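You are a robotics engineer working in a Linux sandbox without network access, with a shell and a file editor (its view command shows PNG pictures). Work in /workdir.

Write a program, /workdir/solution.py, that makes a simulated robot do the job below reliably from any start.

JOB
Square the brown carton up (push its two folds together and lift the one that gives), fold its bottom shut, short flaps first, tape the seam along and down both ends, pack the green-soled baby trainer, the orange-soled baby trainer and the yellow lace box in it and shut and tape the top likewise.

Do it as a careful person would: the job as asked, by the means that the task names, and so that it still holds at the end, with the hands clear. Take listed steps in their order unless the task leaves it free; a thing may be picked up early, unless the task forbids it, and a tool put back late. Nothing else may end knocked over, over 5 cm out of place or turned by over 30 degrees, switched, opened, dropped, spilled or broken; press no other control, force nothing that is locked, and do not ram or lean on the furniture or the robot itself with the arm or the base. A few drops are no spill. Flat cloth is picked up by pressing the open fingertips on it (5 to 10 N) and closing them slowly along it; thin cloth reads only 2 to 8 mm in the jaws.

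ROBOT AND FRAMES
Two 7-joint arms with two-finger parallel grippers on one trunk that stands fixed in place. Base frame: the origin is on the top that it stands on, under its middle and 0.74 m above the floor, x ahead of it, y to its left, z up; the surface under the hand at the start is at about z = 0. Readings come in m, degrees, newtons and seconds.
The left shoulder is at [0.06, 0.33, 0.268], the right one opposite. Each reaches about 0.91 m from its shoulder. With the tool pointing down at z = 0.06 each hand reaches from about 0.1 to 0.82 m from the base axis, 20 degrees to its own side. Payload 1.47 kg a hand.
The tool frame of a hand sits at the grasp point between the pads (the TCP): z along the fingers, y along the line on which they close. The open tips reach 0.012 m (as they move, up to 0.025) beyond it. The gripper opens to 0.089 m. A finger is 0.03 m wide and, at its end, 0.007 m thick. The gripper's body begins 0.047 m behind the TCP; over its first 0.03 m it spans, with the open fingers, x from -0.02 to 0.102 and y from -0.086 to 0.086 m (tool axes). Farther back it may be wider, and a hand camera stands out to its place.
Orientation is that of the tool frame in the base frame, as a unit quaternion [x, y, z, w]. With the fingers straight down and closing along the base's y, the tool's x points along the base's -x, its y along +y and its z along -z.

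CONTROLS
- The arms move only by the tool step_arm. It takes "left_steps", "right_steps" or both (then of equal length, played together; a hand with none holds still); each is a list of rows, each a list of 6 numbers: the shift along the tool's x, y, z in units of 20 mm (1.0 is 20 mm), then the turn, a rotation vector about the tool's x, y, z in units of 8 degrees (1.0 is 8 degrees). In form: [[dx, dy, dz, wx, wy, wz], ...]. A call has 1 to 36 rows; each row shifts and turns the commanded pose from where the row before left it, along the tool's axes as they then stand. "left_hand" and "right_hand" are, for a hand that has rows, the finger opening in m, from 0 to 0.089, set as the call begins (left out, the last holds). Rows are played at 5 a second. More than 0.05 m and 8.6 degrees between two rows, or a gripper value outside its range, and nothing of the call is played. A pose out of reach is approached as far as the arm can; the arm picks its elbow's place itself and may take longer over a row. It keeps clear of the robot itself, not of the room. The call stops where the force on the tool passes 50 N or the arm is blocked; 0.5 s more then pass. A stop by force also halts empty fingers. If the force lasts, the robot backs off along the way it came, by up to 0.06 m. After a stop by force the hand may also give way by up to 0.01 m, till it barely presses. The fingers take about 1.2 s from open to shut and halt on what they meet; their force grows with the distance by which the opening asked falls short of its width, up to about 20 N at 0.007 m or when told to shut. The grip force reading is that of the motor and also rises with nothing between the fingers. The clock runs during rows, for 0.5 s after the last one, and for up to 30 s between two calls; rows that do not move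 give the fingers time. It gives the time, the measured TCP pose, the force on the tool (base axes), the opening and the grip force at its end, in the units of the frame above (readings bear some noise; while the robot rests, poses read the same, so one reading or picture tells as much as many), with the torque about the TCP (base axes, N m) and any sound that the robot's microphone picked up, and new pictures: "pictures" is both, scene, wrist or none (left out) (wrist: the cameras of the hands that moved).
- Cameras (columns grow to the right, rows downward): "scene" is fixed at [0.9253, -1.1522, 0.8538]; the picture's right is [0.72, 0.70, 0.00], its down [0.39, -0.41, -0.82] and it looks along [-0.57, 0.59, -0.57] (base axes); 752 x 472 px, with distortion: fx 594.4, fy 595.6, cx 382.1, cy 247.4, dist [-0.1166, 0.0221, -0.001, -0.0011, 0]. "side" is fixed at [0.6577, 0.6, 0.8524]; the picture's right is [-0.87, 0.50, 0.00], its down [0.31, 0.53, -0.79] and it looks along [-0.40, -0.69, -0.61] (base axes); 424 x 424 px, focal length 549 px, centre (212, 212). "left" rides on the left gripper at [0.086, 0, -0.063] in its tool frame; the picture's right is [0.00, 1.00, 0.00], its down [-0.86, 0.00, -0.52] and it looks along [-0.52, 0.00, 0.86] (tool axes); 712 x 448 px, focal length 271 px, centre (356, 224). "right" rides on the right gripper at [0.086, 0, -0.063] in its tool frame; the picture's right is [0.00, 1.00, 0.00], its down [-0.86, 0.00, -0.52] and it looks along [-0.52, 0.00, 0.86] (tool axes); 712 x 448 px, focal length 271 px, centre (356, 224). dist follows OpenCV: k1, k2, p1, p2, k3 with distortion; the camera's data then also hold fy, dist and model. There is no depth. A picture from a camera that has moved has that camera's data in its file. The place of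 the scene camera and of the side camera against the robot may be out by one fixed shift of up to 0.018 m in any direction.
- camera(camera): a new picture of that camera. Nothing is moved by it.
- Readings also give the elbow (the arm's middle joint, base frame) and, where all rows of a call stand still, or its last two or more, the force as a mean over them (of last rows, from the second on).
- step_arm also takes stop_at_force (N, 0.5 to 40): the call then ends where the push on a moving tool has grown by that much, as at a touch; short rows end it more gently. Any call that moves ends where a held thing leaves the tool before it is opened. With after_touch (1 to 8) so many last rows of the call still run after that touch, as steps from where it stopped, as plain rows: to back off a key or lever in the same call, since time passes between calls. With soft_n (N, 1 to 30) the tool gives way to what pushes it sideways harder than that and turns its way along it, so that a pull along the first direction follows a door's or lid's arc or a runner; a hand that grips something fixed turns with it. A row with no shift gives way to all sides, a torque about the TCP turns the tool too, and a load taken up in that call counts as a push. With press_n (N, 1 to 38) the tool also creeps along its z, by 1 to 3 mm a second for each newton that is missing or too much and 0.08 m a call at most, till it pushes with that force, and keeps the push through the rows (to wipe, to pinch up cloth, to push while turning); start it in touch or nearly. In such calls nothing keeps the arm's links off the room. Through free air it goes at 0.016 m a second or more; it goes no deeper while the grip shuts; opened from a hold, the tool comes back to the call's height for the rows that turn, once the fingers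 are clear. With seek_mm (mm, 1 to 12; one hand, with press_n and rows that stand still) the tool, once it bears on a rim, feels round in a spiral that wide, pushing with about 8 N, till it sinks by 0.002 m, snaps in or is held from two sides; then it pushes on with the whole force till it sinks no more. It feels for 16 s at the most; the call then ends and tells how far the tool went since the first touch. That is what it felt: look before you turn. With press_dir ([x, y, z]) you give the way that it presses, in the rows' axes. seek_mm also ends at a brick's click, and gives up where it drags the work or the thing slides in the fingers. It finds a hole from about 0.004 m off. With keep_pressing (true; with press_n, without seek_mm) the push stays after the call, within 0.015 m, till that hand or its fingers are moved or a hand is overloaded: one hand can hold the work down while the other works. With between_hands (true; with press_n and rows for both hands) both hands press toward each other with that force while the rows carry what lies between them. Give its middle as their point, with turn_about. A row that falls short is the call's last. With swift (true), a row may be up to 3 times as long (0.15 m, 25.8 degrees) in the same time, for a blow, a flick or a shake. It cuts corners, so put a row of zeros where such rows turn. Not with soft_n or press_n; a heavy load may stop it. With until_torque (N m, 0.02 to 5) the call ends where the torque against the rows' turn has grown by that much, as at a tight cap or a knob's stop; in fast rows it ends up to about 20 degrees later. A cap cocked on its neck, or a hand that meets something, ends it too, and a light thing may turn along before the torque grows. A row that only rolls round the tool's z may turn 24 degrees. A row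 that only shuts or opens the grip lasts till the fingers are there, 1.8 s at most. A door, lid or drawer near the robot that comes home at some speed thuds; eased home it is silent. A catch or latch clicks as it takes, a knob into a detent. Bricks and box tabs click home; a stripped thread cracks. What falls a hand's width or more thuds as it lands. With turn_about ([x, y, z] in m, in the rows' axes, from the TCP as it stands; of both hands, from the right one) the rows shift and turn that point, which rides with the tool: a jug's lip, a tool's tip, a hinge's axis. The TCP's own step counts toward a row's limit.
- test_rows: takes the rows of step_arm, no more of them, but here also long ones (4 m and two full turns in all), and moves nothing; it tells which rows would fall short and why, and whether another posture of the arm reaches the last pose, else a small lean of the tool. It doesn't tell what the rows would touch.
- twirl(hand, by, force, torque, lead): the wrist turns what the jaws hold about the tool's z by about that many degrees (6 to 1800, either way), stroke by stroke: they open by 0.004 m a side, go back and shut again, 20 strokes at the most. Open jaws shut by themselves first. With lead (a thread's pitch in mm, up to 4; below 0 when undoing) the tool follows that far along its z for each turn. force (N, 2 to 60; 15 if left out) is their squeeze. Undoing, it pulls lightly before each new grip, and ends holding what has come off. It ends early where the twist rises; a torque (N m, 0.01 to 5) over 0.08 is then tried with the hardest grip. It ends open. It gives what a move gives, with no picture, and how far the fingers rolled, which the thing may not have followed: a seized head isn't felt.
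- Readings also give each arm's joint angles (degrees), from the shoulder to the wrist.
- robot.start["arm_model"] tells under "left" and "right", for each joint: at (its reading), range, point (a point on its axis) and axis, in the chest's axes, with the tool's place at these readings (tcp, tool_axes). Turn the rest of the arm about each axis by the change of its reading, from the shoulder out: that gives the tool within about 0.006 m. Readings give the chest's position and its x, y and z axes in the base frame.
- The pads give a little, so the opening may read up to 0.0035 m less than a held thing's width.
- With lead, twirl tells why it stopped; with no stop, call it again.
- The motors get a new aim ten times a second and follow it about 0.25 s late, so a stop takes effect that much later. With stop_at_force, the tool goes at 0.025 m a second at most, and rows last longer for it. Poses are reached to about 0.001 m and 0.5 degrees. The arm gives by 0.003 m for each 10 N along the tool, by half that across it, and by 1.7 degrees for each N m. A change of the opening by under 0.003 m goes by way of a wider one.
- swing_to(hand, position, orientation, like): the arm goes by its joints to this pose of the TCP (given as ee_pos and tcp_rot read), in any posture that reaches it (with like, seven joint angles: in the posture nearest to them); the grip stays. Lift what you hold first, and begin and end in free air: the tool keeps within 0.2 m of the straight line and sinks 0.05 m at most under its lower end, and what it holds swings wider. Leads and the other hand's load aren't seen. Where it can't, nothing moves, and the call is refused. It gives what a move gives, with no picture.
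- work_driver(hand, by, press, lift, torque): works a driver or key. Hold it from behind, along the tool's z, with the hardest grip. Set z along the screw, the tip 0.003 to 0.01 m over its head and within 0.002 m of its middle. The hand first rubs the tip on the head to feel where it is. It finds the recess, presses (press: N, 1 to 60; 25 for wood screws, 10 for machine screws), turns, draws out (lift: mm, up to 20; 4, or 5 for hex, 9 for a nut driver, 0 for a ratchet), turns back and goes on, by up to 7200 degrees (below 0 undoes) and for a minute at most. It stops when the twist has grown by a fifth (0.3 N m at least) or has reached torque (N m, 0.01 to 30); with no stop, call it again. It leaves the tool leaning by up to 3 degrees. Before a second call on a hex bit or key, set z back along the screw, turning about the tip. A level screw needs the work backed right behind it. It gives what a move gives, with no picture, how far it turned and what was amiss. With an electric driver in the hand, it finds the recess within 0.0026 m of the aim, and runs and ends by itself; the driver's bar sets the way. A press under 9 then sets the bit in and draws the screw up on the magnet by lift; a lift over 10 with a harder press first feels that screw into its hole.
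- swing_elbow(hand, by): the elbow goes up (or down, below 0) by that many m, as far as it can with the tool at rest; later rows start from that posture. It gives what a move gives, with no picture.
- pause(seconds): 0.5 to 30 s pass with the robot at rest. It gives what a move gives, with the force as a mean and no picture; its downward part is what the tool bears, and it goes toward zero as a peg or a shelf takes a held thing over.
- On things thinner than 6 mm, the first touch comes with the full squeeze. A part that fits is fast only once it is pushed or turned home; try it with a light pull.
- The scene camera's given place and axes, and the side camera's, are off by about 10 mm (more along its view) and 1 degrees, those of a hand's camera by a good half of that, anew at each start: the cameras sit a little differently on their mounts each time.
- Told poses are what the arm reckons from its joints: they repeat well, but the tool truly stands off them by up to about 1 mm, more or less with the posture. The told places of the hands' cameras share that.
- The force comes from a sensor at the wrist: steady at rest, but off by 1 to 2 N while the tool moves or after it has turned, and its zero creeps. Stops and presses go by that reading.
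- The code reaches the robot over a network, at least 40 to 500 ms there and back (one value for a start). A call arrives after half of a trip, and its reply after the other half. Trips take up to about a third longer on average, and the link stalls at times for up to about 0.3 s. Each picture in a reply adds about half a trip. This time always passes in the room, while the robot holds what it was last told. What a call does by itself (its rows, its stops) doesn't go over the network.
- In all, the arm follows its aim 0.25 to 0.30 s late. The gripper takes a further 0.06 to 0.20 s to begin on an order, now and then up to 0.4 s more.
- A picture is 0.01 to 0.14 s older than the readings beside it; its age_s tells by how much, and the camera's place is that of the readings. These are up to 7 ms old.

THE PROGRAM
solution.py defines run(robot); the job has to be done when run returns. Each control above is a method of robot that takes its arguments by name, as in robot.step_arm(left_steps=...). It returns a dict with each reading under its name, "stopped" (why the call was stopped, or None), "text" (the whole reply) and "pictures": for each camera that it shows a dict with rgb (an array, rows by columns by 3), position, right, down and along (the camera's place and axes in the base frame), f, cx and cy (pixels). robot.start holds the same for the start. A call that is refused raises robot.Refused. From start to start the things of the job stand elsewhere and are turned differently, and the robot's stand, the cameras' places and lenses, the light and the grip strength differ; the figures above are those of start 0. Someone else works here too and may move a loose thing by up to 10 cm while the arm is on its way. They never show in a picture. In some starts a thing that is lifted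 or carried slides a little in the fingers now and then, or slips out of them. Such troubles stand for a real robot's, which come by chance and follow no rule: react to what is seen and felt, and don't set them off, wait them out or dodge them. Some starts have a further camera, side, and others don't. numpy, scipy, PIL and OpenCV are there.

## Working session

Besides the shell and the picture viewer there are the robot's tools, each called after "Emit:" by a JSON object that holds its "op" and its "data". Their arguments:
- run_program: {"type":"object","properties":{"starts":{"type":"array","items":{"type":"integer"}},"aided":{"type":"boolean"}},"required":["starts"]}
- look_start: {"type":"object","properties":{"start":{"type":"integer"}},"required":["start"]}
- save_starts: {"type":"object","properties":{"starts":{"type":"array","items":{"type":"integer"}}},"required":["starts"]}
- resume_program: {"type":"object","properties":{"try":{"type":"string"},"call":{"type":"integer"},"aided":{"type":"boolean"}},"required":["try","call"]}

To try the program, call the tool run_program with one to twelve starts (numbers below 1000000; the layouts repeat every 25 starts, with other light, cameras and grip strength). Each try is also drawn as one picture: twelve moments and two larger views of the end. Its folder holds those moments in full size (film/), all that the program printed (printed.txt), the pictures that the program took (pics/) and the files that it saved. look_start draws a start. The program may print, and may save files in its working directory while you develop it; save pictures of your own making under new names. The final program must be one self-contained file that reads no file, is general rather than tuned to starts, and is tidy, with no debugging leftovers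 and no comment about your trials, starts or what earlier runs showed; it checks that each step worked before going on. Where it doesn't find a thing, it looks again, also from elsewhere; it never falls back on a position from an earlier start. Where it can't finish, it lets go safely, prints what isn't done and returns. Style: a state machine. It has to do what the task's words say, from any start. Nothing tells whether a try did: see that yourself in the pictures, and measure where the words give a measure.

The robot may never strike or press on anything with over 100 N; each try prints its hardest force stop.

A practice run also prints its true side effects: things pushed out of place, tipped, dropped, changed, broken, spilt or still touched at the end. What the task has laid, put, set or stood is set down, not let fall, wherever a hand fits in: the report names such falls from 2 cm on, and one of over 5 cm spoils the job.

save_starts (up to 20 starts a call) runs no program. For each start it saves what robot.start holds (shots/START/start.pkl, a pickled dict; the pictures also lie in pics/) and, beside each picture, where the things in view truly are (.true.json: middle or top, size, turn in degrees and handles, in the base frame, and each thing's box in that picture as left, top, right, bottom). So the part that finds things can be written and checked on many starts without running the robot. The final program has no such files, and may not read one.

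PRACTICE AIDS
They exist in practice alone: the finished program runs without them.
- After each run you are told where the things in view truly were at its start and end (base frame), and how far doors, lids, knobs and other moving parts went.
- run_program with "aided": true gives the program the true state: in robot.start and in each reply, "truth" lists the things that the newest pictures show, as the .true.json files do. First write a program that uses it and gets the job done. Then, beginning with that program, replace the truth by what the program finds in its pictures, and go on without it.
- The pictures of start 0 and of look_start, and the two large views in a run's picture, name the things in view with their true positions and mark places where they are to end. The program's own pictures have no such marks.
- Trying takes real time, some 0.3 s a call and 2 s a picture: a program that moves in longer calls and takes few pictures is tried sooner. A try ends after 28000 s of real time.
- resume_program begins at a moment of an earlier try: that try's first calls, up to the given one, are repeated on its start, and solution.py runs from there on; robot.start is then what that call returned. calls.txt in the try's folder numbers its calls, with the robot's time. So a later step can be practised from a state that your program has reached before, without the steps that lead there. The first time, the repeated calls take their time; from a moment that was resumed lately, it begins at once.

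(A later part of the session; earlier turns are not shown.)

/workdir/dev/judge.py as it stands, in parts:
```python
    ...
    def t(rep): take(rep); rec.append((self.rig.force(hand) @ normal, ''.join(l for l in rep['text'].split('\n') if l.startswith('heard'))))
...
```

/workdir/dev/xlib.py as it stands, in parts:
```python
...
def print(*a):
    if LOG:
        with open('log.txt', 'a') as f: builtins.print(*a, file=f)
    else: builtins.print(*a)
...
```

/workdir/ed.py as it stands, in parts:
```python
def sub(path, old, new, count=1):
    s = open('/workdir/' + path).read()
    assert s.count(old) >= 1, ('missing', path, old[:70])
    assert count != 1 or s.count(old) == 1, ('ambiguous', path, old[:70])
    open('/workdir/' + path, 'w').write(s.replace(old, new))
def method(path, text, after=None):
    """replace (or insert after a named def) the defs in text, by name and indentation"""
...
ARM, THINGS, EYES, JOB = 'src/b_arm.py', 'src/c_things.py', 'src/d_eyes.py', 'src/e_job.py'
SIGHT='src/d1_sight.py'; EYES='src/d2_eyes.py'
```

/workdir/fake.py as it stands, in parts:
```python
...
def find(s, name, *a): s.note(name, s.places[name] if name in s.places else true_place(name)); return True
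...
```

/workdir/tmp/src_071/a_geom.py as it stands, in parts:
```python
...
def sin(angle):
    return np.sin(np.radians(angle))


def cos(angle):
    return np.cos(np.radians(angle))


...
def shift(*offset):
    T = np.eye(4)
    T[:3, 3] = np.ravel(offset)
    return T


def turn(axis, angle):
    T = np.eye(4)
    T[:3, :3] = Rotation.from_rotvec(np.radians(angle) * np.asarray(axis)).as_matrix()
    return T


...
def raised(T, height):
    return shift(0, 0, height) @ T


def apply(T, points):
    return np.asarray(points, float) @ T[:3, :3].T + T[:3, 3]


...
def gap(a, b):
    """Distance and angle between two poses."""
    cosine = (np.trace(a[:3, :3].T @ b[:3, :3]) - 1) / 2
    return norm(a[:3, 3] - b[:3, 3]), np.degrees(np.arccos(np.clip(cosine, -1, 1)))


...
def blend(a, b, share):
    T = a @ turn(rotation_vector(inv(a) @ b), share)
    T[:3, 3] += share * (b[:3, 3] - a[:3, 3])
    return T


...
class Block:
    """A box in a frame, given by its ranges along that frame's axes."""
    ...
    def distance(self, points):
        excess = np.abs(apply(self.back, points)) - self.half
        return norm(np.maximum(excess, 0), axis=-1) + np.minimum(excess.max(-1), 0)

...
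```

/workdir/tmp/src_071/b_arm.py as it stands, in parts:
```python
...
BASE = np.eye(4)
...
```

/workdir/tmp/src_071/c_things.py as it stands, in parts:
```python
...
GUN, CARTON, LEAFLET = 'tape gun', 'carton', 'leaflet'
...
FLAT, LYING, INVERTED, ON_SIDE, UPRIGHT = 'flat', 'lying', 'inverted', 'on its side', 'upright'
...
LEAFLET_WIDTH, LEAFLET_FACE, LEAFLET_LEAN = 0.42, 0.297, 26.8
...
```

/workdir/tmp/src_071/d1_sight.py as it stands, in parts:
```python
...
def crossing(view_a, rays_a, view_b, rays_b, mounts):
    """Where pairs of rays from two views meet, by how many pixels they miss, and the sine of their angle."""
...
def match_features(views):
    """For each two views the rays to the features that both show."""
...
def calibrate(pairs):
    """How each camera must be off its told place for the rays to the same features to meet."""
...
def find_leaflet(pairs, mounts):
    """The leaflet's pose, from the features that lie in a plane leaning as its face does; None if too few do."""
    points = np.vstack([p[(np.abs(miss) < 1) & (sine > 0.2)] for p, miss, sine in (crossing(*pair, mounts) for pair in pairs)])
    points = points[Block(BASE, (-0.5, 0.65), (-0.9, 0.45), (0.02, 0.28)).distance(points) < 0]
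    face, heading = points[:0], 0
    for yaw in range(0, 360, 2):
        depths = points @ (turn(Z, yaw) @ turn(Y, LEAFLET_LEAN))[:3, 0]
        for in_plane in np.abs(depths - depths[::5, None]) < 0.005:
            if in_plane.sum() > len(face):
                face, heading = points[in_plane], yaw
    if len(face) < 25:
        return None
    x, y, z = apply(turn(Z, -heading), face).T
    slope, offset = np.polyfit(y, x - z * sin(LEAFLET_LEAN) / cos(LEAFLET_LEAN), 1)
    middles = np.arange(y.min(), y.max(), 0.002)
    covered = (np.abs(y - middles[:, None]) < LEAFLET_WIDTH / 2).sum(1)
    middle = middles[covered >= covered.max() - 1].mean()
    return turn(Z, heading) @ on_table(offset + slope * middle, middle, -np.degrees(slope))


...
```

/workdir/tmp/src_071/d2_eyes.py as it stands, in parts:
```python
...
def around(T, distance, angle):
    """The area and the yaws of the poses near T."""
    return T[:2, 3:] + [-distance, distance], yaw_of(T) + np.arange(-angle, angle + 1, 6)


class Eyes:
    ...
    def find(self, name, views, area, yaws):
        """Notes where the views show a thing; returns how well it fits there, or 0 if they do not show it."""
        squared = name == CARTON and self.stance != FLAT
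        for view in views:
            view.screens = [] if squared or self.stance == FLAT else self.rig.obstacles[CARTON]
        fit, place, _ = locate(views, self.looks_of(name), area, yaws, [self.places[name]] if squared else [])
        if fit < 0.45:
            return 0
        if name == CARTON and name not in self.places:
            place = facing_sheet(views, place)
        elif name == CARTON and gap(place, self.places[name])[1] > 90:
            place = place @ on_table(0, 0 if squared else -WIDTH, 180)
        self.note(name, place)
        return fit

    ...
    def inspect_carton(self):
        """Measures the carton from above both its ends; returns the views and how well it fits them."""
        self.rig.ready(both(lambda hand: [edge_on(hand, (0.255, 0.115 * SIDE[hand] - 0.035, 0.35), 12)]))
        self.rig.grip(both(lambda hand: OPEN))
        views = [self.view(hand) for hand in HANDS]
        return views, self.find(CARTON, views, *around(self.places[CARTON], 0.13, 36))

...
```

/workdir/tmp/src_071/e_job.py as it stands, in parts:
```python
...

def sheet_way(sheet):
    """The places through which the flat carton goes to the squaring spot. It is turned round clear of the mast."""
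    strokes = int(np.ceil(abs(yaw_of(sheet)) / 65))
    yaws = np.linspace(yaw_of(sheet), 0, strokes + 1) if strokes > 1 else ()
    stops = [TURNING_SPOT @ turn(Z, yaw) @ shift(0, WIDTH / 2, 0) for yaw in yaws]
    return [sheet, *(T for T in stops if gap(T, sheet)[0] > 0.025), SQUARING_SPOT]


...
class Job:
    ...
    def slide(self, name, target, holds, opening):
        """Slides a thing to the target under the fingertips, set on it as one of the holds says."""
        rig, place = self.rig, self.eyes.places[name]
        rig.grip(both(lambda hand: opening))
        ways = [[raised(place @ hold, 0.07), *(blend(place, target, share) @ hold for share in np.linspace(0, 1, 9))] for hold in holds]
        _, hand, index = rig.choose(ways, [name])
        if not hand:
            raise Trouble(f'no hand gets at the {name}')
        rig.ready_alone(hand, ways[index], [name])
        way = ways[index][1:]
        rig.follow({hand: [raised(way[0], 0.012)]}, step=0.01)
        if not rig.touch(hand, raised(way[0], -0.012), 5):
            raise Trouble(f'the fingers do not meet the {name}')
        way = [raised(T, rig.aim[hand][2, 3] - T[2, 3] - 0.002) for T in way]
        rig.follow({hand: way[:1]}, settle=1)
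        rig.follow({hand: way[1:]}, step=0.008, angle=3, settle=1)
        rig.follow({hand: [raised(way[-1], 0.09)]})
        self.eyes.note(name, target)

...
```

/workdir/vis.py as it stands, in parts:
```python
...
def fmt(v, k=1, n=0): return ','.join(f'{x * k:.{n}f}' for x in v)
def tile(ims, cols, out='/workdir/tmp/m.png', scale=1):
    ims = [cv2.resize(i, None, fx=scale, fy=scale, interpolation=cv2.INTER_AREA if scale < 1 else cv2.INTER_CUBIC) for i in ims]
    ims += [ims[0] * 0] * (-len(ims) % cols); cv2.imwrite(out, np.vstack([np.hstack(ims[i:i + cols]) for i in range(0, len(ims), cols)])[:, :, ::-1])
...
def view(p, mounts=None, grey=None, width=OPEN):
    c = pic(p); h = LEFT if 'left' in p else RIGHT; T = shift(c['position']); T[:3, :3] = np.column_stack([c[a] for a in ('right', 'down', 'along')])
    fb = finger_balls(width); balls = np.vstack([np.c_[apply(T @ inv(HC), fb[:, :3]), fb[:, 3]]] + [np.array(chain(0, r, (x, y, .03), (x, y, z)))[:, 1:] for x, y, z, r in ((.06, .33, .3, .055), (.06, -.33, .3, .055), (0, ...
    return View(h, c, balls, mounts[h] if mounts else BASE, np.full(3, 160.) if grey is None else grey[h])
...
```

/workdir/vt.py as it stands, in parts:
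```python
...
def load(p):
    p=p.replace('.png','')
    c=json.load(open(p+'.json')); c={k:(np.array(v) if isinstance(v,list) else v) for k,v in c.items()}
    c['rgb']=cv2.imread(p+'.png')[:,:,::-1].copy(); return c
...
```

```bash
cd /workdir && cat > tmp/lf.py <<'EOF'
from vis import *
def pts(run,a,b):
    fs=[f for f in sorted(glob.glob(f'/workdir/runs/{run}/pics/*t.png')) if '/000_' not in f][a:b]; vs=[view(f) for f in fs]; pairs=match_features(vs); M=calibrate(pairs)
    P=np.vstack([p[(np.abs(miss) < 1) & (sine > 0.2)] for p, miss, sine in (crossing(*pair, M) for pair in pairs)])
    return P
out={}
L=[('071_start0',0,10),('071_start0',0,17),('071_start17',0,10),('071_start17',0,17),('071_start0',17,27),('071_start17',17,27)]+[(os.path.basename(d),0,10) for d in sorted(glob.glob('runs/06[56]_*'))]
for k in L[int(os.environ['P'])::2]: out[k]=pts(*k)
pickle.dump(out,open(f'tmp/lf{os.environ["P"]}.pkl','wb'))
EOF
./par tmp/lf.py; python3 - <<'EOF'
from vis import *
out={**pickle.load(open('tmp/lf0.pkl','rb')),**pickle.load(open('tmp/lf1.pkl','rb'))}
for k,points in sorted(out.items()):
  r=[]
  for zmin in (.02,.07):
    P = points[Block(BASE, (-0.5, 0.65), (-0.9, 0.45), (zmin, 0.28)).distance(points) < 0]
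    face, heading = P[:0], 0
    for yaw in range(0, 360, 2):
        depths = P @ (turn(Z, yaw) @ turn(Y, LEAFLET_LEAN))[:3, 0]
        for in_plane in np.abs(depths - depths[::5, None]) < 0.005:
            if in_plane.sum() > len(face): face, heading = P[in_plane], yaw
    if len(face):
      x,y,z=apply(turn(Z,-heading),face).T
      r.append(f'n{len(face)} cells{len(np.unique(np.round(face/.03),axis=0))} yaw{heading} at {fmt(face.mean(0),1000)} dy{np.ptp(y)*1000:.0f} dz{np.ptp(z)*1000:.0f}')
  print(k[0][1:],k[2],' | '.join(r))
EOF
```

```text
65_start10 10 n441 cells70 yaw0 at 440,-109,94 dy431 dz176 | n326 cells59 yaw0 at 464,-105,135 dy431 dz166
65_start11 10 n435 cells94 yaw2 at 440,-167,172 dy623 dz224 | n423 cells87 yaw2 at 442,-167,175 dy623 dz188
65_start14 10 n542 cells83 yaw0 at 443,-133,100 dy404 dz204 | n438 cells79 yaw0 at 458,-153,127 dy404 dz161
65_start18 10 n272 cells81 yaw354 at 437,-211,114 dy459 dz207 | n231 cells68 yaw354 at 446,-218,132 dy393 dz161
65_start20 10 n294 cells66 yaw0 at 441,-109,96 dy408 dz203 | n234 cells54 yaw0 at 473,-128,149 dy403 dz185
65_start21 10 n412 cells81 yaw0 at 453,-124,119 dy405 dz212 | n356 cells70 yaw0 at 458,-127,129 dy405 dz164
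65_start22 10 n342 cells59 yaw4 at 464,-39,116 dy816 dz217 | n298 cells48 yaw4 at 470,-34,128 dy454 dz167
65_start23 10 n314 cells69 yaw0 at 442,-116,103 dy408 dz202 | n265 cells65 yaw0 at 467,-120,144 dy408 dz190
65_start24 10 n305 cells79 yaw0 at 452,-166,117 dy409 dz219 | n267 cells67 yaw0 at 468,-175,146 dy409 dz166
65_start4 10 n299 cells71 yaw6 at 440,-203,115 dy739 dz198 | n258 cells60 yaw6 at 449,-213,130 dy734 dz156
65_start6 10 n239 cells52 yaw10 at 433,-98,218 dy373 dz228 | n236 cells50 yaw10 at 434,-100,218 dy360 dz194
65_start8 10 n176 cells41 yaw0 at 440,-164,96 dy407 dz178 | n144 cells40 yaw0 at 456,-167,122 dy407 dz154
66_start21 10 n386 cells86 yaw0 at 455,-124,124 dy411 dz215 | n345 cells75 yaw0 at 466,-131,143 dy411 dz167
66_start23 10 n336 cells75 yaw0 at 444,-119,104 dy419 dz204 | n296 cells64 yaw0 at 461,-119,134 dy411 dz169
66_start26 10 n339 cells70 yaw0 at 448,-112,112 dy407 dz204 | n301 cells63 yaw0 at 466,-123,142 dy407 dz166
66_start27 10 n263 cells67 yaw10 at 434,-119,140 dy411 dz204 | n245 cells59 yaw10 at 436,-111,145 dy411 dz167
66_start28 10 n282 cells70 yaw0 at 466,-125,141 dy405 dz228 | n268 cells60 yaw0 at 473,-123,154 dy405 dz182
66_start30 10 n219 cells55 yaw354 at 469,-130,127 dy393 dz224 | n195 cells49 yaw354 at 479,-129,143 dy393 dz177
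66_start34 10 n297 cells67 yaw358 at 451,-70,123 dy536 dz237 | n252 cells57 yaw358 at 457,-78,135 dy415 dz186
66_start37 10 n488 cells86 yaw356 at 421,-65,144 dy415 dz237 | n449 cells73 yaw356 at 435,-65,169 dy406 dz188
66_start40 10 n212 cells45 yaw2 at 462,-149,96 dy449 dz202 | n169 cells40 yaw2 at 497,-167,154 dy397 dz181
66_start41 10 n256 cells61 yaw0 at 455,-144,119 dy413 dz210 | n227 cells55 yaw0 at 468,-152,143 dy413 dz162
66_start8 10 n171 cells43 yaw0 at 449,-194,111 dy415 dz201 | n148 cells39 yaw0 at 467,-191,142 dy415 dz170
71_start0 10 n18 cells11 yaw186 at -137,-79,86 dy220 dz109 | n8 cells6 yaw184 at -159,-55,122 dy189 dz20
71_start0 17 n77 cells4 yaw70 at 245,-596,26 dy63 dz11 | n21 cells12 yaw186 at -158,-55,121 dy204 dz56
71_start0 27 n23 cells4 yaw60 at 210,-566,39 dy584 dz159 | n8 cells4 yaw164 at -127,-136,127 dy295 dz110
71_start17 10 n10 cells5 yaw82 at 139,-244,42 dy530 dz102 | n3 cells2 yaw98 at -16,-142,117 dy454 dz15
71_start17 17 n43 cells8 yaw62 at 276,-579,29 dy226 dz37 | n16 cells8 yaw178 at -168,-256,108 dy411 dz59
71_start17 27 n21 cells10 yaw164 at -151,-223,79 dy96 dz118 | n12 cells10 yaw176 at -192,-248,141 dy230 dz39
```

```bash
cd /workdir && python3 - <<'EOF'
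from ed import *
sub(SIGHT,"(-0.9, 0.45), (0.02, 0.28))","(-0.9, 0.45), (0.065, 0.28))")
sub(EYES,"""        if fit < 0.45:
            return 0
        if name == CARTON and name not""","""        if fit < (0.68 if name == CARTON and not squared else 0.45):
            return 0
        if name == CARTON and name not""")
sub(EYES,"return views, self.find(CARTON, views, *around(self.places[CARTON], 0.13, 36))","return views, self.find(CARTON, views, *around(self.places[CARTON], 0.13, 72 if self.stance == FLAT else 36))")
method(JOB,'''
def shuffle(first, last):
    """The way of fingertips that slide a thing. They only turn it while it moves, so they add small circles to a short way."""
    length, angle = gap(first, last)
    circles = max(0, int(np.ceil((angle - length / 0.004) / 16)))
    return [shift(0.015 * (1 - cos(360 * circles * share)), 0.015 * sin(360 * circles * share), 0) @ blend(first, last, share)
            for share in np.linspace(0, 1, 12 * max(circles, 1) + 1)]
''',after='sheet_way')
sub(JOB,"""        ways = [[raised(place @ hold, 0.07), *(blend(place, target, share) @ hold for share in np.linspace(0, 1, 9))] for hold in holds]
""","""        ways = [[raised(place @ hold, 0.07), *(T @ hold for T in shuffle(place, target))] for hold in holds]
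""")
EOF
grep -n "def shuffle" -B3 -A8 src/e_job.py; sed -n '/^def blend/,/^def /p;/^def fill_in/,/^class /p;/^def gap/,/^def /p' src/a_geom.py; R=071 S="16 6 22" N=40 W=200 ./lg "EXC|DROP|drop|see (lace|tape|green|orange)|SEE|thud" | grep -v "still" | cut -c1-150
```

```text
36-    return [sheet, *(T for T in stops if gap(T, sheet)[0] > 0.025), SQUARING_SPOT]
37-
38-
39:def shuffle(first, last):
40-    """The way of fingertips that slide a thing. They only turn it while it moves, so they add small circles to a short way."""
41-    length, angle = gap(first, last)
42-    circles = max(0, int(np.ceil((angle - length / 0.004) / 16)))
43-    return [shift(0.015 * (1 - cos(360 * circles * share)), 0.015 * sin(360 * circles * share), 0) @ blend(first, last, share)
44-            for share in np.linspace(0, 1, 12 * max(circles, 1) + 1)]
45-
46-
47-def gun_lift(back, aside):
def gap(a, b):
    """Distance and angle between two poses."""
    cosine = (np.trace(a[:3, :3].T @ b[:3, :3]) - 1) / 2
    return norm(a[:3, 3] - b[:3, 3]), np.degrees(np.arccos(np.clip(cosine, -1, 1)))


def near(a, b, distance, angle):
def blend(a, b, share):
    T = a @ turn(rotation_vector(inv(a) @ b), share)
    T[:3, 3] += share * (b[:3, 3] - a[:3, 3])
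    return T


def fill_in(ways, step, angle):
def fill_in(ways, step, angle):
    """Cuts each hand's list of poses into short steps that the hands take together."""
    paths = {hand: [way[0]] for hand, way in ways.items()}
    for i in range(1, max(map(len, ways.values()))):
        legs = {hand: (paths[hand][-1], way[min(i, len(way) - 1)]) for hand, way in ways.items()}
        count = max(1, int(np.ceil(max(np.max(np.divide(gap(*leg), (step, angle))) for leg in legs.values()))))
        for hand, leg in legs.items():
            paths[hand] += [blend(*leg, (k + 1) / count) for k in range(count)]
    return paths


class Block:
# runs/071_start16
    see orange  281,127 27 n1 q0.93 e -0,0,-0  
    see green-  340,368 -178 n1 q0.86 e 2,0,1  
    SEE orange  281,126 24 n1 q0.76 e -0,-1,-3  
    see orange  309,281 0 n1 q0.77 e -1,-1,-2  
EXC ['clear_bench', 'set_aside', 'carry', 'pick', 'grasp', 'ready_alone', 'ready'] the work is out of reach for the right arm
    see tape g  163,-532 10 n1 q0.96 e 2,-5,-0  
    see lace b  -11,99 -179 n1 q1.00 e 1,0,0  
    see orange  309,282 4 n1 q0.88 e -1,-0,2  
    see green-  341,367 -178 n2 q0.75 e 1,1,1  
EXC ['clear_bench', 'set_aside', 'carry', 'pick', 'grasp', 'ready_alone', 'ready'] the work is out of reach for the right arm
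    see tape g  164,-531 10 n1 q0.97 e 2,-4,0  
    see lace b  -11,98 1 n1 q1.00 e 1,1,0  
    see orange  310,281 3 n1 q0.87 e -0,-1,1  
    see green-  341,366 -178 n1 q0.79 e 1,2,1  
EXC ['clear_bench', 'set_aside', 'carry', 'pick', 'grasp', 'ready_alone', 'ready'] the work is out of reach for the right arm
    see tape g  164,-530 11 n1 q0.98 e 2,-4,1  
    see lace b  -10,98 1 n1 q0.99 e 0,1,0  
    see orange  309,280 3 n1 q0.88 e -1,-2,1  
    see green-  341,365 -178 n1 q0.77 e 1,3,1  
EXC ['clear_bench', 'set_aside', 'carry', 'pick', 'grasp', 'ready_alone', 'ready'] the work is out of reach for the right arm
#### drop tape gun
    see tape g  161,-533 9 n1 q0.95 e -1,-6,-1  
    SEE tape g  NO n0 q0.00 e 0,0,0  
    SEE fallen tape g 180 q0.61 372,-485 -83 ('365,-485,27', -83.0, 176)
    see lace b  -11,98 1 n1 q0.96 e 1,1,0  
    see orange  309,281 3 n1 q0.87 e -1,-1,1  
    see green-  341,367 -178 n2 q0.81 e 1,1,1  
    SEE tape g  NO n1 q0.27 e 0,0,0  
    SEE fallen tape g -90 q0.73 157,-555 -37 ('156,-556,49', -36.0, 90)
    see lace b  -11,99 -179 n1 q0.98 e 1,0,0  
    see orange  309,282 4 n1 q0.82 e -1,-0,2  
    see green-  341,367 -178 n1 q0.72 e 1,1,1  
    see tape g  221,-608 31 n1 q0.89 e 2,-5,-0  
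    see lace b  -11,98 -179 n1 q0.94 e 1,1,0  
    see orange  309,282 4 n1 q0.81 e -1,0,2  
    see green-  341,367 -178 n1 q0.72 e 1,1,1  
    see tape g  220,-611 31 n1 q0.97 e -1,-6,-0  
    see tape g  162,-534 10 n1 q0.98 e -1,-7,-0  
#### drop lace box
EXC test the work is out of reach for the left arm
# runs/071_start6
    SEE fallen orange 109 q0.49 270,-675 -77 ('306,425,-721', 128.0, 110)
    SEE green-  305,71 146 n3 q0.45 e -7,10,-176  
    SEE fallen green- -109 q0.49 -7,15 9 ('304,59,20', -128.0, 112)
EXC ['put_upright', 'shove_clear', 'slide'] no hand gets at the green-soled trainer
    see tape g  229,-600 113 n1 q0.97 e 2,-6,-0  
    see lace b  430,150 1 n1 q0.84 e 0,-0,1  
    SEE orange  NO n1 q0.30 e 0,0,0  
    SEE fallen orange None q0.00 270,-675 -77 ('306,425,-721', 128.0, 110)
    SEE green-  309,67 -33 n3 q0.49 e -1,10,5  
    SEE fallen green- None q0.49 309,67 -33 ('304,59,20', -128.0, 112)
    SEE orange  NO n1 q0.28 e 0,0,0  
    SEE fallen orange None q0.00 270,-675 -77 ('306,425,-721', 128.0, 110)
EXC ['survey', 'survey', 'survey'] the orange-soled trainer is nowhere to be seen
    see tape g  228,-600 113 n1 q0.95 e 2,-6,-0  
    see lace b  430,151 -179 n1 q0.84 e 0,-1,1  
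    SEE orange  NO n1 q0.29 e 0,0,0  
    SEE fallen orange None q0.00 270,-675 -77 ('306,425,-721', 128.0, 110)
    SEE green-  308,67 -32 n3 q0.50 e -2,9,6  
    SEE fallen green- None q0.50 308,67 -32 ('304,59,20', -128.0, 112)
    SEE orange  NO n1 q0.27 e 0,0,0  
    SEE fallen orange None q0.00 270,-675 -77 ('306,425,-721', 128.0, 110)
EXC ['survey', 'survey', 'survey'] the orange-soled trainer is nowhere to be seen
    see tape g  228,-599 113 n1 q0.95 e 3,-6,-0  
    see lace b  430,150 -180 n1 q0.84 e 0,-0,0  
    SEE orange  NO n1 q0.29 e 0,0,0  
    SEE fallen orange None q0.00 270,-675 -77 ('306,425,-721', 128.0, 110)
    SEE green-  309,67 -34 n3 q0.50 e -1,9,4  
    SEE fallen green- None q0.50 309,67 -34 ('304,59,20', -128.0, 112)
    SEE orange  NO n1 q0.28 e 0,0,0  
    SEE fallen orange None q0.00 270,-675 -77 ('306,425,-721', 128.0, 110)
EXC ['survey', 'survey', 'survey'] the orange-soled trainer is nowhere to be seen
    see tape g  229,-599 113 n1 q0.95 e 2,-7,-0  
    see lace b  429,150 1 n1 q0.84 e 1,-0,1  
    SEE orange  NO n1 q0.30 e 0,0,0  
    SEE fallen orange None q0.00 270,-675 -77 ('306,425,-721', 128.0, 110)
    SEE green-  308,68 -33 n3 q0.50 e -2,9,5  
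    SEE fallen green- None q0.50 308,68 -33 ('304,59,20', -128.0, 112)
    SEE orange  NO n1 q0.28 e 0,0,0  
    SEE fallen orange None q0.00 270,-675 -77 ('306,425,-721', 128.0, 110)
EXC ['survey', 'survey', 'survey'] the orange-soled trainer is nowhere to be seen
# runs/071_start22
    SEE fallen orange 109 q0.73 253,105 -18 ('251,104,20', 64.0, 106)
    see green-  310,368 -163 n1 q0.85 e 2,1,2  
EXC ['put_upright', 'pick', 'grasp', 'ready_alone', 'ready'] the work is out of reach for the left arm
    see tape g  200,-543 29 n1 q0.97 e 2,-6,1  
    see lace b  328,192 -1 n1 q0.98 e 1,0,0  
    SEE orange  249,113 163 n2 q0.58 e 6,-7,9  
    SEE fallen orange 109 q0.82 252,105 -19 ('251,104,20', 64.0, 106)
    see green-  311,368 -164 n1 q0.88 e 2,1,1  
    see tape g  200,-543 29 n1 q0.96 e 3,-6,1  
    see lace b  328,191 -0 n1 q0.95 e 1,1,1  
    see orange  212,127 -25 n1 q0.87 e 0,-1,1  
    see green-  310,367 -164 n1 q0.87 e 2,2,1  
    see orange  211,128 -26 n1 q0.83 e -1,-1,0  
    see orange  311,281 15 n1 q0.80 e -0,0,0  
#### drop tape gun
    see tape g  197,-544 28 n1 q0.98 e -0,-6,0  
    SEE tape g  NO n0 q0.00 e 0,0,0  
    SEE fallen tape g 180 q0.59 407,-540 -98 ('400,-539,27', -99.0, 176)
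    see lace b  328,191 -1 n1 q0.98 e 1,1,0  
    see orange  310,281 16 n1 q0.89 e -1,0,1  
    see green-  311,367 -164 n1 q0.82 e 2,1,1  
EXC ['put_upright', 'pick', 'grasp', 'follow'] a move of the right hand was cut short
    SEE tape g  NO n0 q0.00 e 0,0,0  
    SEE fallen tape g 180 q0.60 407,-542 -100 ('401,-539,27', -100.0, 176)
    see lace b  329,191 -1 n1 q0.98 e 0,1,-0  
    see orange  310,281 16 n1 q0.89 e -1,0,1  
    see green-  311,367 -164 n1 q0.82 e 1,1,1  
EXC ['put_upright', 'pick', 'grasp', 'follow'] a move of the right hand was cut short
    SEE tape g  NO n0 q0.00 e 0,0,0  
    SEE fallen tape g 180 q0.62 413,-545 -103 ('406,-542,27', -104.0, 176)
    see lace b  328,191 -1 n1 q0.99 e 1,1,0  
    see orange  310,281 16 n1 q0.90 e -1,0,1  
    see green-  311,367 -163 n1 q0.81 e 2,2,2  
EXC ['put_upright', 'pick', 'grasp', 'follow'] a move of the right hand was cut short
    SEE tape g  NO n0 q0.00 e 0,0,0  
    SEE fallen tape g 180 q0.56 415,-547 -106 ('409,-544,27', -106.0, 176)
    see lace b  328,191 179 n1 q0.98 e 1,1,0  
    see orange  310,281 16 n1 q0.90 e -1,1,1  
    see green-  311,367 -163 n1 q0.84 e 1,1,2  
EXC ['put_upright', 'pick', 'grasp', 'follow'] a move of the right hand was cut short
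```

```bash
cd /workdir && grep -n "lace b" runs/071_start16/log.txt | head -8 | cut -c1-100; grep -n "EXC" runs/071_start16/log.txt | head -3 | cut -c1-60; n=$(grep -n "EXC.*out of reach" runs/071_start16/log.txt | head -1 | cut -d: -f1); sed -n "$((n-14)),$((n))p" runs/071_start16/log.txt | cut -c1-230; echo; n=$(grep -n -- "-721" runs/071_start6/log.txt | head -1 | cut -d: -f1); sed -n "$((n-22)),$((n))p" runs/071_start6/log.txt | cut -c1-160; cat dev/drops.py
```

```text
4:    see lace b  -2,169 -5 n1 q0.94 e 1,1,-0  
50:    see lace b  -1,170 -5 n1 q0.98 e 0,-0,-0  
52:    see still lace b True q1.00 d0 a0 e 0,-0,-0
62:    see lace b  -2,169 -5 n1 q1.00 e 1,1,0  
69:    see lace b  -1,170 -5 n1 q1.00 e 0,0,-0  
71:    SEE still lace b False q1.00 d0 a0 e -10,-71,-6
72:EXC ['clear_bench', 'set_aside', 'carry', 'pick', 'grasp'] the lace box is not where it was
80:    see lace b  -11,100 -178 n1 q0.98 e 1,-1,1  
54:EXC ['clear_bench', 'set_aside', 'draw_out', 'grasp', 'fo
72:EXC ['clear_bench', 'set_aside', 'carry', 'pick', 'grasp'
94:EXC ['clear_bench', 'set_aside', 'carry', 'pick', 'grasp'
    see lace b  -11,100 -178 n1 q0.98 e 1,-1,1  
    see orange  308,280 1 n1 q0.85 e -1,0,1  
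    see green-  341,367 -177 n1 q0.75 e 1,1,2  
    see leaflet 8,-3,0
== clear_bench t=297 call 136
    plan grasp 4.8 mut 103 | r -10,52,89,118,-40,70,-85 o/r 111,12 lim 47
  142 TEST right hand would fall short: row 6 (row 6: the arm would meet the robot's body; short by 0.033 m and 0.0 degrees; no clear posture reaches the last pose from here)
    plan grasp 10.9 mut 62 | r 28,54,65,81,147,-75,90 o/r 82,12 lim 20
  146 TEST right hand would fall short: row 6 (row 6: the arm would meet the robot's body; short by 0.031 m and 0.0 degrees; no clear posture reaches the last pose from here)
    plan grasp 12.6 mut 103 | r 0,102,114,113,-77,111,-65 o/r 111,12 lim 9
  150 TEST right hand would fall short: row 6 (row 6: the arm would meet the robot's body; short by 0.033 m and 0.0 degrees; no clear posture reaches the last pose from here)
    plan grasp 15.1 mut 62 | r -152,-54,-115,81,147,-75,90 o/r 82,12 lim 20
  153 sw r 236,-422,649 F 0,-1,-2 w66 |  off -107,-62,33,85,-7,108,-87 got -71,-39,44,82,-35,121,-59 from -61,-22,67,86,-28,96,-68
  159 TEST right hand would fall short: row 6 (row 6: the arm would meet the robot's body; short by 0.031 m and 0.0 degrees; no clear posture reaches the last pose from here)
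EXC ['clear_bench', 'set_aside', 'carry', 'pick', 'grasp', 'ready_alone', 'ready'] the work is out of reach for the right arm

    SEE tape g  NO n0 q0.00 e 0,0,0  
    SEE fallen tape g -90 q0.67 277,-366 -82 ('276,-366,52', -82.0, 90)
    see lace b  430,151 0 n1 q0.74 e 0,-1,0  
    SEE orange  -695,1446 123 n2 q0.98 e -1034,1074,124  
    see green-  309,309 -178 n3 q0.70 e 1,-0,1  
    see leaflet 12,34,1
== put_upright t=477 call 269
  270 st l 309,352,358 F -0,0,0 w79 |  heard: thud, thud
  271 sw r 340,-474,418 F 1,-0,-0 w89 |  heard: thud, thud
  276 st l 281,-403,195 F 0,-0,0 w79 | 
  277 st l 281,-402,138 F 0,0,0 w79 | 
  278 st l 282,-402,96 F 0,-0,-0 w79 | 
  279 st l 281,-402,96 F -0,-0,0 w54 | 
  280 st l 281,-403,196 F -0,0,-4 w54 | 
  285 st l 276,-511,72 F -0,-0,-4 w54 | 
  286 st l 276,-511,72 F -0,0,-1 w70 | 
  287 st l 285,-442,206 F -0,-0,-0 w70 | 
== survey t=538 call 287
    see carton flat 144,-74 18 n2 q0.94 e 0,0,0  
    see tape g  326,-480 -177 n1 q0.89 e 2,-7,0  
    see lace b  430,151 0 n1 q0.82 e -0,-1,0  
    SEE orange  NO n0 q0.00 e 0,0,0  
    SEE fallen orange None q0.00 -695,1446 123 ('306,425,-721', 128.0, 110)
MAX_STEPS=200; VERBOSE=1
def recover(job, resume, stop):
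    global STOP_AT
    job.visits.clear(); job.failures.clear(); job.failures['x'] = 0; job.state, job.resume_at, STOP_AT = 'back_off', resume, stop; job.run()
def main(job):
    global STOP_AT, TRIES
    TRIES = 3
    rig, eyes = job.rig, job.eyes; rng = np.random.default_rng(int(rig.robot.start['pictures']['left']['rgb'].sum()))
    STOP_AT = 'clear_bench'; job.run(); job.state = 'clear_bench'
    if eyes.places[GUN][1, 3] > 0: TRIES, STOP_AT = 4, None; return job.run()
    STOP_AT = 'ease_leaflet_back'; job.run(); Job.centred_carton = lambda self: None
    for name in (GUN, ORANGE, GUN, [GREEN, LACES][rng.integers(2)]):
        log('#### drop', name)
        try:
            if name == GUN:
                job.take_gun(); lean = rng.uniform(-15, 50); h = rng.uniform(.02, .12)
                T = shift(rng.uniform(.24, .3), -.55 + .15 * sin(lean), h) @ turn(Y, rng.uniform(-3, 12)) @ turn(X, lean) @ turn(Y, 90) @ shift(-np.array(GUN_ROLLER)) @ GUN_HOLD
                rig.ready({RIGHT: [raised(T, .05), T]}); rig.follow({RIGHT: [T]}); job.let_go(OPEN)
                recover(job, 'put_gun_back', None)
            else:
                _, hand, hold = job.easiest_hold(name, eyes.places[name], grasps_of(name), [LEFT]); job.pick(name, hand, hold)
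                T = shift(rng.uniform(.28, .34), rng.uniform(.1, .16), .13) @ turn(Z, yaw_of(eyes.places[name]) + rng.uniform(-40, 40)) @ turn(X, rng.choice([-48, 48])) @ hold
                rig.ready({hand: [T]}); job.let_go(OPEN)
                recover(job, 'clear_bench', 'lay_gun_ready')
        except Trouble as e: log('EXC test', e)
        if eyes.tumbles: break
```

```bash
cd /workdir && grep -nE "orange|####|thud|EXC" runs/071_start6/log.txt | grep -v still | head -24 | cut -c1-130; sed -n '/^def share_of/,/^def crossing/p' src/d1_sight.py
```

```text
5:    see orange  182,148 -29 n1 q0.96 e -1,0,1  
44:    see orange  182,149 -29 n1 q0.74 e -0,1,1  
58:    see orange  311,232 0 n1 q0.67 e -0,1,0  
94:#### drop tape gun
113:    see orange  310,232 -0 n1 q0.89 e -1,1,-0  
130:    see orange  310,232 -1 n1 q0.87 e -1,1,-1  
154:#### drop orange-soled trainer
157:    see orange  314,232 2 n1 q0.74 e 3,1,2  
166:EXC test the work is out of reach for the left arm
167:#### drop tape gun
186:    SEE orange  -695,1446 123 n2 q0.98 e -1034,1074,124  
190:  270 st l 309,352,358 F -0,0,0 w79 |  heard: thud, thud
191:  271 sw r 340,-474,418 F 1,-0,-0 w89 |  heard: thud, thud
204:    SEE orange  NO n0 q0.00 e 0,0,0  
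205:    SEE fallen orange None q0.00 -695,1446 123 ('306,425,-721', 128.0, 110)
207:    SEE orange  NO n0 q0.00 e 0,0,0  
208:    SEE fallen orange 109 q0.46 413,-473 1 ('306,425,-721', 128.0, 110)
221:    SEE orange  NO n1 q0.28 e 0,0,0  
222:    SEE fallen orange None q0.00 263,-673 1 ('306,425,-721', 128.0, 110)
224:    SEE orange  NO n1 q0.27 e 0,0,0  
225:    SEE fallen orange None q0.00 263,-673 1 ('306,425,-721', 128.0, 110)
227:EXC ['survey', 'survey', 'survey'] the orange-soled trainer is nowhere to be seen
235:    SEE orange  NO n1 q0.29 e 0,0,0  
236:    SEE fallen orange None q0.00 263,-673 1 ('306,425,-721', 128.0, 110)
def share_of(views, colour, points):
    """For each point the share of the views seeing it that show the colour there; NaN if none sees it."""
    seen = np.array([view.sees(points) for view in views])
    shown = np.array([view.read(view.mask(colour), points) for view in views])
    return (shown * seen).sum(0) / np.where(seen.any(0), seen.sum(0), np.nan)


def search(views, marks, area, yaws):
    """The few poses on the table at which the marks, pairs of a colour and points, match the views best."""
    cell = 0.005
    margin = int(max(norm(points[:, :2], axis=1).max() for _, points in marks) / cell) + 2
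    xs, ys = (np.arange(low - margin * cell, high + margin * cell, cell) for low, high in area)
    size = len(xs) - 2 * margin, len(ys) - 2 * margin
    scores = np.ones((len(yaws), *size))
    for colour, points in marks:
        shares = share_of(views, colour, np.stack(np.meshgrid(xs, ys, points[:, 2].mean(), indexing='ij'), -1)[:, :, 0])
        shares = cv2.GaussianBlur(np.nan_to_num(shares, nan=0.8 if colour.startswith('not') else 0.2), (0, 0), 0.7)
        for k, yaw in enumerate(yaws):
            offsets = np.round(apply(turn(Z, yaw), points)[:, :2] / cell).astype(int) + margin
            scores[k] *= np.mean([shares[i:i + size[0], j:j + size[1]] for i, j in offsets], 0)
    scores **= 1 / len(marks)
    found, least = [], max(0.45, 0.88 * scores.max())
    while scores.max() > least and len(found) < 4:
        k, i, j = np.unravel_index(scores.argmax(), scores.shape)
        found.append(on_table(xs[i + margin], ys[j + margin], yaws[k]))
        scores[:, max(i - 15, 0):i + 16, max(j - 15, 0):j + 16] = 0
    return found


def fit_outline(views, looks, start):
    """Moves and shapes a thing till the outlines of its parts run round the patches of their colours.

    Returns the share of the outlines that does, the thing's pose and the further values of its shape.
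    """
    spreads = np.array([0.02, 0.02, 10, *looks.spreads])
    edges = {(view, colour): view.edge_distance(colour) for view in views for colour in looks.parts()}

    def parts_at(values):
        T = start @ on_table(*(values * spreads)[:3])
        return {colour: [apply(T, part) for part in parts] for colour, parts in looks.parts(*(values * spreads)[3:]).items()}

    def misses(values, outlines):
        parts = parts_at(values)
        return np.concatenate([view.read(edge, outlines[view, colour] @ np.vstack(parts[colour])) for (view, colour), edge in edges.items()])

    values = np.zeros(len(spreads))
    for tolerance in (6, 3, 1.5, 1):
        outlines = {(view, colour): view.outline(parts_at(values)[colour]) for view, colour in edges}
        values = least_squares(lambda values: np.r_[misses(values, outlines), values], values, loss='cauchy',
                               f_scale=tolerance, xtol=1e-3, max_nfev=25).x
    left, values = misses(values, outlines), values * spreads
    return np.count_nonzero(np.abs(left) < 3) / max(len(left), 20), start @ on_table(*values[:3]), values[3:]


def crossing(view_a, rays_a, view_b, rays_b, mounts):
```

```bash
cd /workdir && sed -n 1,84p src/d1_sight.py
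```

```text
# ---------------------------------------------------------------- pictures

# Ranges of hue, saturation and brightness, once the bare table is made a grey of brightness 1.
COLOURS = {'card': ((14, 46), (0.23, 1), (0.12, 9)), 'yellow': ((41, 64), (0.36, 1), (0.35, 9)),
           'red': ((-18, 14), (0.36, 1), (0.25, 9)), 'orange': ((10, 38), (0.48, 1), (0.25, 9)),
           'green': ((70, 165), (0.22, 1), (0.25, 9)), 'black': ((-180, 180), (0, 0.4), (0, 0.5)),
           'pale': ((-180, 180), (0, 0.25), (0.6, 9)), 'grey': ((-180, 180), (0, 0.2), (0.48, 1.32)),
           'buff': ((20, 46), (0.2, 0.5), (0.4, 1.6))}
PLAIN_GREY = np.full(3, 160.0)
SPHERE = np.array([p / norm(p) for p in corners([(-1, 0, 1)] * 3) if p.any()])


class View:
    """One picture from a hand's camera, sorted into colours."""

    def __init__(self, hand, picture, balls, mount, grey):
        self.hand, self.rgb, self.focal = hand, picture['rgb'], picture['f']
        self.centre = np.array([picture['cx'], picture['cy']]) - 0.5
        self.told = shift(picture['position'])
        self.told[:3, :3] = np.column_stack([picture[axis] for axis in ('right', 'down', 'along')])
        self.adjust(mount, grey)
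        hidden = np.zeros(self.rgb.shape[:2], np.uint8)
        for points in balls[:, None, :3] + (balls[:, 3, None, None] + 0.006) * SPHERE:
            if apply(self.back, points)[:, 2].min() > 0.01:
                cv2.fillConvexPoly(hidden, cv2.convexHull(self.pixels(points).astype(np.int32)), 1)
        self.clear, self.screens = hidden == 0, []

    def adjust(self, mount, grey):
        """Takes on how the camera truly sits on its mount, and the colour in which it shows the table."""
        self.pose = self.told @ mount
        self.back = inv(self.pose)
        self.hsv = cv2.cvtColor(cv2.GaussianBlur((self.rgb / grey).astype(np.float32), (0, 0), 0.7), cv2.COLOR_RGB2HSV)
        self.hsv[..., 0] = wrap(self.hsv[..., 0])

    def pixels(self, points):
        seen = apply(self.back, points)
        return self.centre + self.focal * seen[..., :2] / np.maximum(seen[..., 2:], 1e-3)

    def rays(self, pixels):
        rays = np.c_[(pixels - self.centre) / self.focal, np.ones(len(pixels))]
        return rays / norm(rays, axis=1, keepdims=True)

    def read(self, image, points):
        return map_coordinates(image, self.pixels(points).T[::-1], np.float64, order=1).T

    def sees(self, points):
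        return np.all([self.read(self.clear, points) > 0.99, *(~block.hides(self.pose[:3, 3], points) for block in self.screens)], axis=0)

    def mask(self, colour):
        if colour.startswith('not '):
            return ~self.mask(colour[4:])
        return np.any([cv2.inRange(self.hsv, *np.array(COLOURS[shade], float).T) for shade in colour.split(' or ')], axis=0)

    def edge_distance(self, colour):
        """For each pixel how far it lies outside the patches of a colour; below 0 inside.

        What a patch encloses belongs to it, unless it is pale as the table is.
        """
        patches = cv2.morphologyEx((self.mask(colour) & self.clear).astype(np.uint8), cv2.MORPH_CLOSE, np.ones((3, 3)))
        outlines = cv2.findContours(patches, cv2.RETR_LIST if colour == 'pale' else cv2.RETR_EXTERNAL, cv2.CHAIN_APPROX_SIMPLE)[0]
        filled = cv2.drawContours(0 * patches, [c for c in outlines if cv2.contourArea(c) > 40], -1, 1, -1)
        outside, inside = (cv2.distanceTransform(m, cv2.DIST_L2, cv2.DIST_MASK_PRECISE) for m in (1 - filled, filled | ~self.clear))
        return cv2.GaussianBlur(np.clip(outside - inside + filled - 0.5, -50, 50), (0, 0), 1)

    def outline(self, parts):
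        """Points along the visible outline of some convex parts, as weights on the parts' corners."""
        points = np.vstack(parts)
        pixels, unit = self.pixels(points).astype(np.float32), np.eye(len(points))
        indices = np.split(np.arange(len(points)), np.cumsum([len(part) for part in parts])[:-1])
        rings = [k[cv2.convexHull(pixels[k], returnPoints=False).ravel()] for k in indices]
        weights = []
        for ring in rings:
            for i, j in zip(ring, np.roll(ring, 1)):
                count = int(np.clip(norm(pixels[i] - pixels[j]) / 5, 1, 40))
                for share in (np.arange(count) + 0.5) / count:
                    weight = share * unit[i] + (1 - share) * unit[j]
                    if all(cv2.pointPolygonTest(pixels[other], weight @ pixels, True) < 0.5 for other in rings if other is not ring):
                        weights.append(weight)
        weights = np.reshape(weights, (-1, len(points)))
        return weights[self.sees(weights @ points)]
```

```bash
cd /workdir && sed -n 154,189p runs/071_start6/log.txt | cut -c1-150; grep -n "#### drop lace box" -A16 runs/071_start16/log.txt | cut -c1-150 | tail -5; n=$(grep -n "EXC.*cut short" runs/071_start22/log.txt | tail -4| head -1 | cut -d: -f1); sed -n "$((n-6)),$((n))p" runs/071_start22/log.txt | cut -c1-200;  grep -B3 "EXC.*left hand was cut" runs/071_start{22,3,9}/log.txt | cut -d/ -f2- | cut -c1-170
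```

```text
#### drop orange-soled trainer
  221 st l 309,352,358 F -1,0,0 w66 | 
  226 st l 298,232,144 F -1,0,0 w66 | 
    see orange  314,232 2 n1 q0.74 e 3,1,2  
  228 st l 302,231,86 F 0,-0,-0 w66 | 
    see still orange True q0.49 d3 a2 e 3,1,2
  230 st l 302,231,44 F 0,0,0 w66 | 
    see still orange True q0.53 d4 a1 e 3,1,2
  232 st l 302,231,44 F 0,0,0 w42 | 
  233 st l 302,231,144 F 0,0,-1 w42 | 
    held orang pick -3,2,0 w41.6
    plan main inf
EXC test the work is out of reach for the left arm
#### drop tape gun
  235 st r 308,-352,358 F -0,-0,0 w55 | 
    plan take_gun 3.9 mut 279 | r -63,-97,-101,167,-43,81,-80 o/r 77,21 lim 14
    see tape g  224,-502 1 n1 q0.99 e -2,-5,-0  
  241 st r 112,-516,31 F 0,0,-0 w55 | 
  242 st r 112,-515,31 F 0,0,-0 w22 | 
  243 st r 206,-514,351 F 1,-0,-5 w22 | 
    held q0.89 pivot 0.6 roller -0,0,-1 e 3,0,-1 w22.0
  247 st r 300,-496,333 F 1,-0,-5 w22 | 
  248 st r 301,-496,333 F 1,-0,-1 w89 | 
== back_off t=448 call 248
  249 st l 308,352,487 F -0,-0,-1 w42 | 
== free_hands t=454 call 249
== weigh_up t=454 call 249
== survey t=454 call 249
    see carton flat 144,-72 18 n2 q0.77 e 1,2,-0  
    SEE tape g  NO n0 q0.00 e 0,0,0  
    SEE fallen tape g -90 q0.67 277,-366 -82 ('276,-366,52', -82.0, 90)
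    see lace b  430,151 0 n1 q0.74 e 0,-1,0  
    SEE orange  -695,1446 123 n2 q0.98 e -1034,1074,124  
    see green-  309,309 -178 n3 q0.70 e 1,-0,1  
    see leaflet 12,34,1
== put_upright t=477 call 269
349-    plan grasp 12.1 mut 242 | l -159,53,-132,165,31,51,40 o/r 75,9 lim 13
350-    plan grasp 13.2 mut 242 | l 76,-39,-13,165,-29,51,85 o/r 59,9 lim 12
351-  598 TEST left hand would fall short: row 4, 5, 6 (row 4: the arm would meet the robot's body; short by 0.014 m and 0.0 degrees; no clear posture
352-    plan grasp inf
353-EXC test the work is out of reach for the left arm
    see leaflet 4,6,1
== put_upright t=815 call 433
  434 st r 246,-586,375 F 4,1,-0 w79 | 
  437 st r 426,-487,131 F 5,2,3 w79 | 
  438 st r 426,-486,74 F 0,-0,0 w79 | 
  439 st r 426,-486,68 F 0,0,0 w79 |  touch
EXC ['put_upright', 'pick', 'grasp', 'follow'] a move of the right hand was cut short
071_start22/log.txt-  256 st l 249,148,40 F 0,-0,-0 w79 | 
071_start22/log.txt-  257 st l 249,149,40 F -1,1,4 w55 | 
071_start22/log.txt-  258 st l 250,148,55 F 0,1,5 w35 |  stopped in row 4 (left hand): the held thing left the tool; the commanded pose is now the measured one
071_start22/log.txt:EXC ['put_upright', 'pick', 'follow'] a move of the left hand was cut short
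--
071_start22/log.txt-  293 st l 238,138,38 F 0,0,0 w79 | 
071_start22/log.txt-  294 st l 238,138,40 F -2,1,4 w55 | 
071_start22/log.txt-  295 st l 240,138,62 F 0,-0,3 w23 |  stopped in row 4 (left hand): the held thing left the tool; the commanded pose is now the measured one
071_start22/log.txt:EXC ['put_upright', 'pick', 'follow'] a move of the left hand was cut short
```

```bash
cd /workdir && ls runs/071_start22/film | tail -8; n=$(grep -n "#### drop tape gun" runs/071_start22/log.txt | tail -1 | cut -d: -f1); sed -n "$n,\$p" runs/071_start22/log.txt | grep -E " st | sw " | cut -c1-110 | head -30; python3 - <<'EOF'
from vis import *
fs=sorted(glob.glob('runs/071_start22/pics/*right.png'))[-4:]
tile([cv2.imread(f)[:,:,::-1] for f in (fs[0],fs[-1])],2)
EOF
```

```text
04_172s.png
05_215s.png
06_316s.png
07_404s.png
08_571s.png
09_788s.png
10_902s.png
11_1027s.png
  401 st r 309,-352,358 F -4,-0,-8 w55 | 
  406 st r 105,-608,30 F 0,0,0 w55 | 
  407 st r 105,-608,30 F 0,-0,0 w22 | 
  408 st r 362,-469,351 F 6,2,-3 w22 | 
  412 st r 323,-550,326 F 5,1,-1 w22 | 
  413 st r 322,-550,326 F 5,1,2 w89 | 
  434 st r 246,-586,375 F 4,1,-0 w79 | 
  437 st r 426,-487,131 F 5,2,3 w79 | 
  438 st r 426,-486,74 F 0,-0,0 w79 | 
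  439 st r 426,-486,68 F 0,0,0 w79 |  touch
  440 st r 427,-486,198 F 0,0,-0 w79 | 
  463 st r 428,-489,135 F 2,0,-1 w79 | 
  464 st r 428,-488,78 F 0,0,0 w79 | 
  465 st r 429,-488,64 F 0,-0,-0 w79 |  touch
  466 st r 429,-455,194 F 0,0,-0 w79 | 
  489 st r 437,-493,131 F -2,-1,-0 w79 | 
  490 st r 437,-494,74 F 0,0,0 w79 | 
  491 st r 438,-493,67 F 0,0,-0 w79 |  touch
  492 st r 438,-493,197 F 1,-0,0 w79 | 
  516 st r 442,-496,135 F 2,1,0 w79 | 
  517 st r 442,-495,78 F 0,0,0 w79 | 
  518 st r 442,-495,64 F 0,-0,-0 w79 |  touch
  519 st r 440,-461,194 F -0,0,0 w79 | 
```

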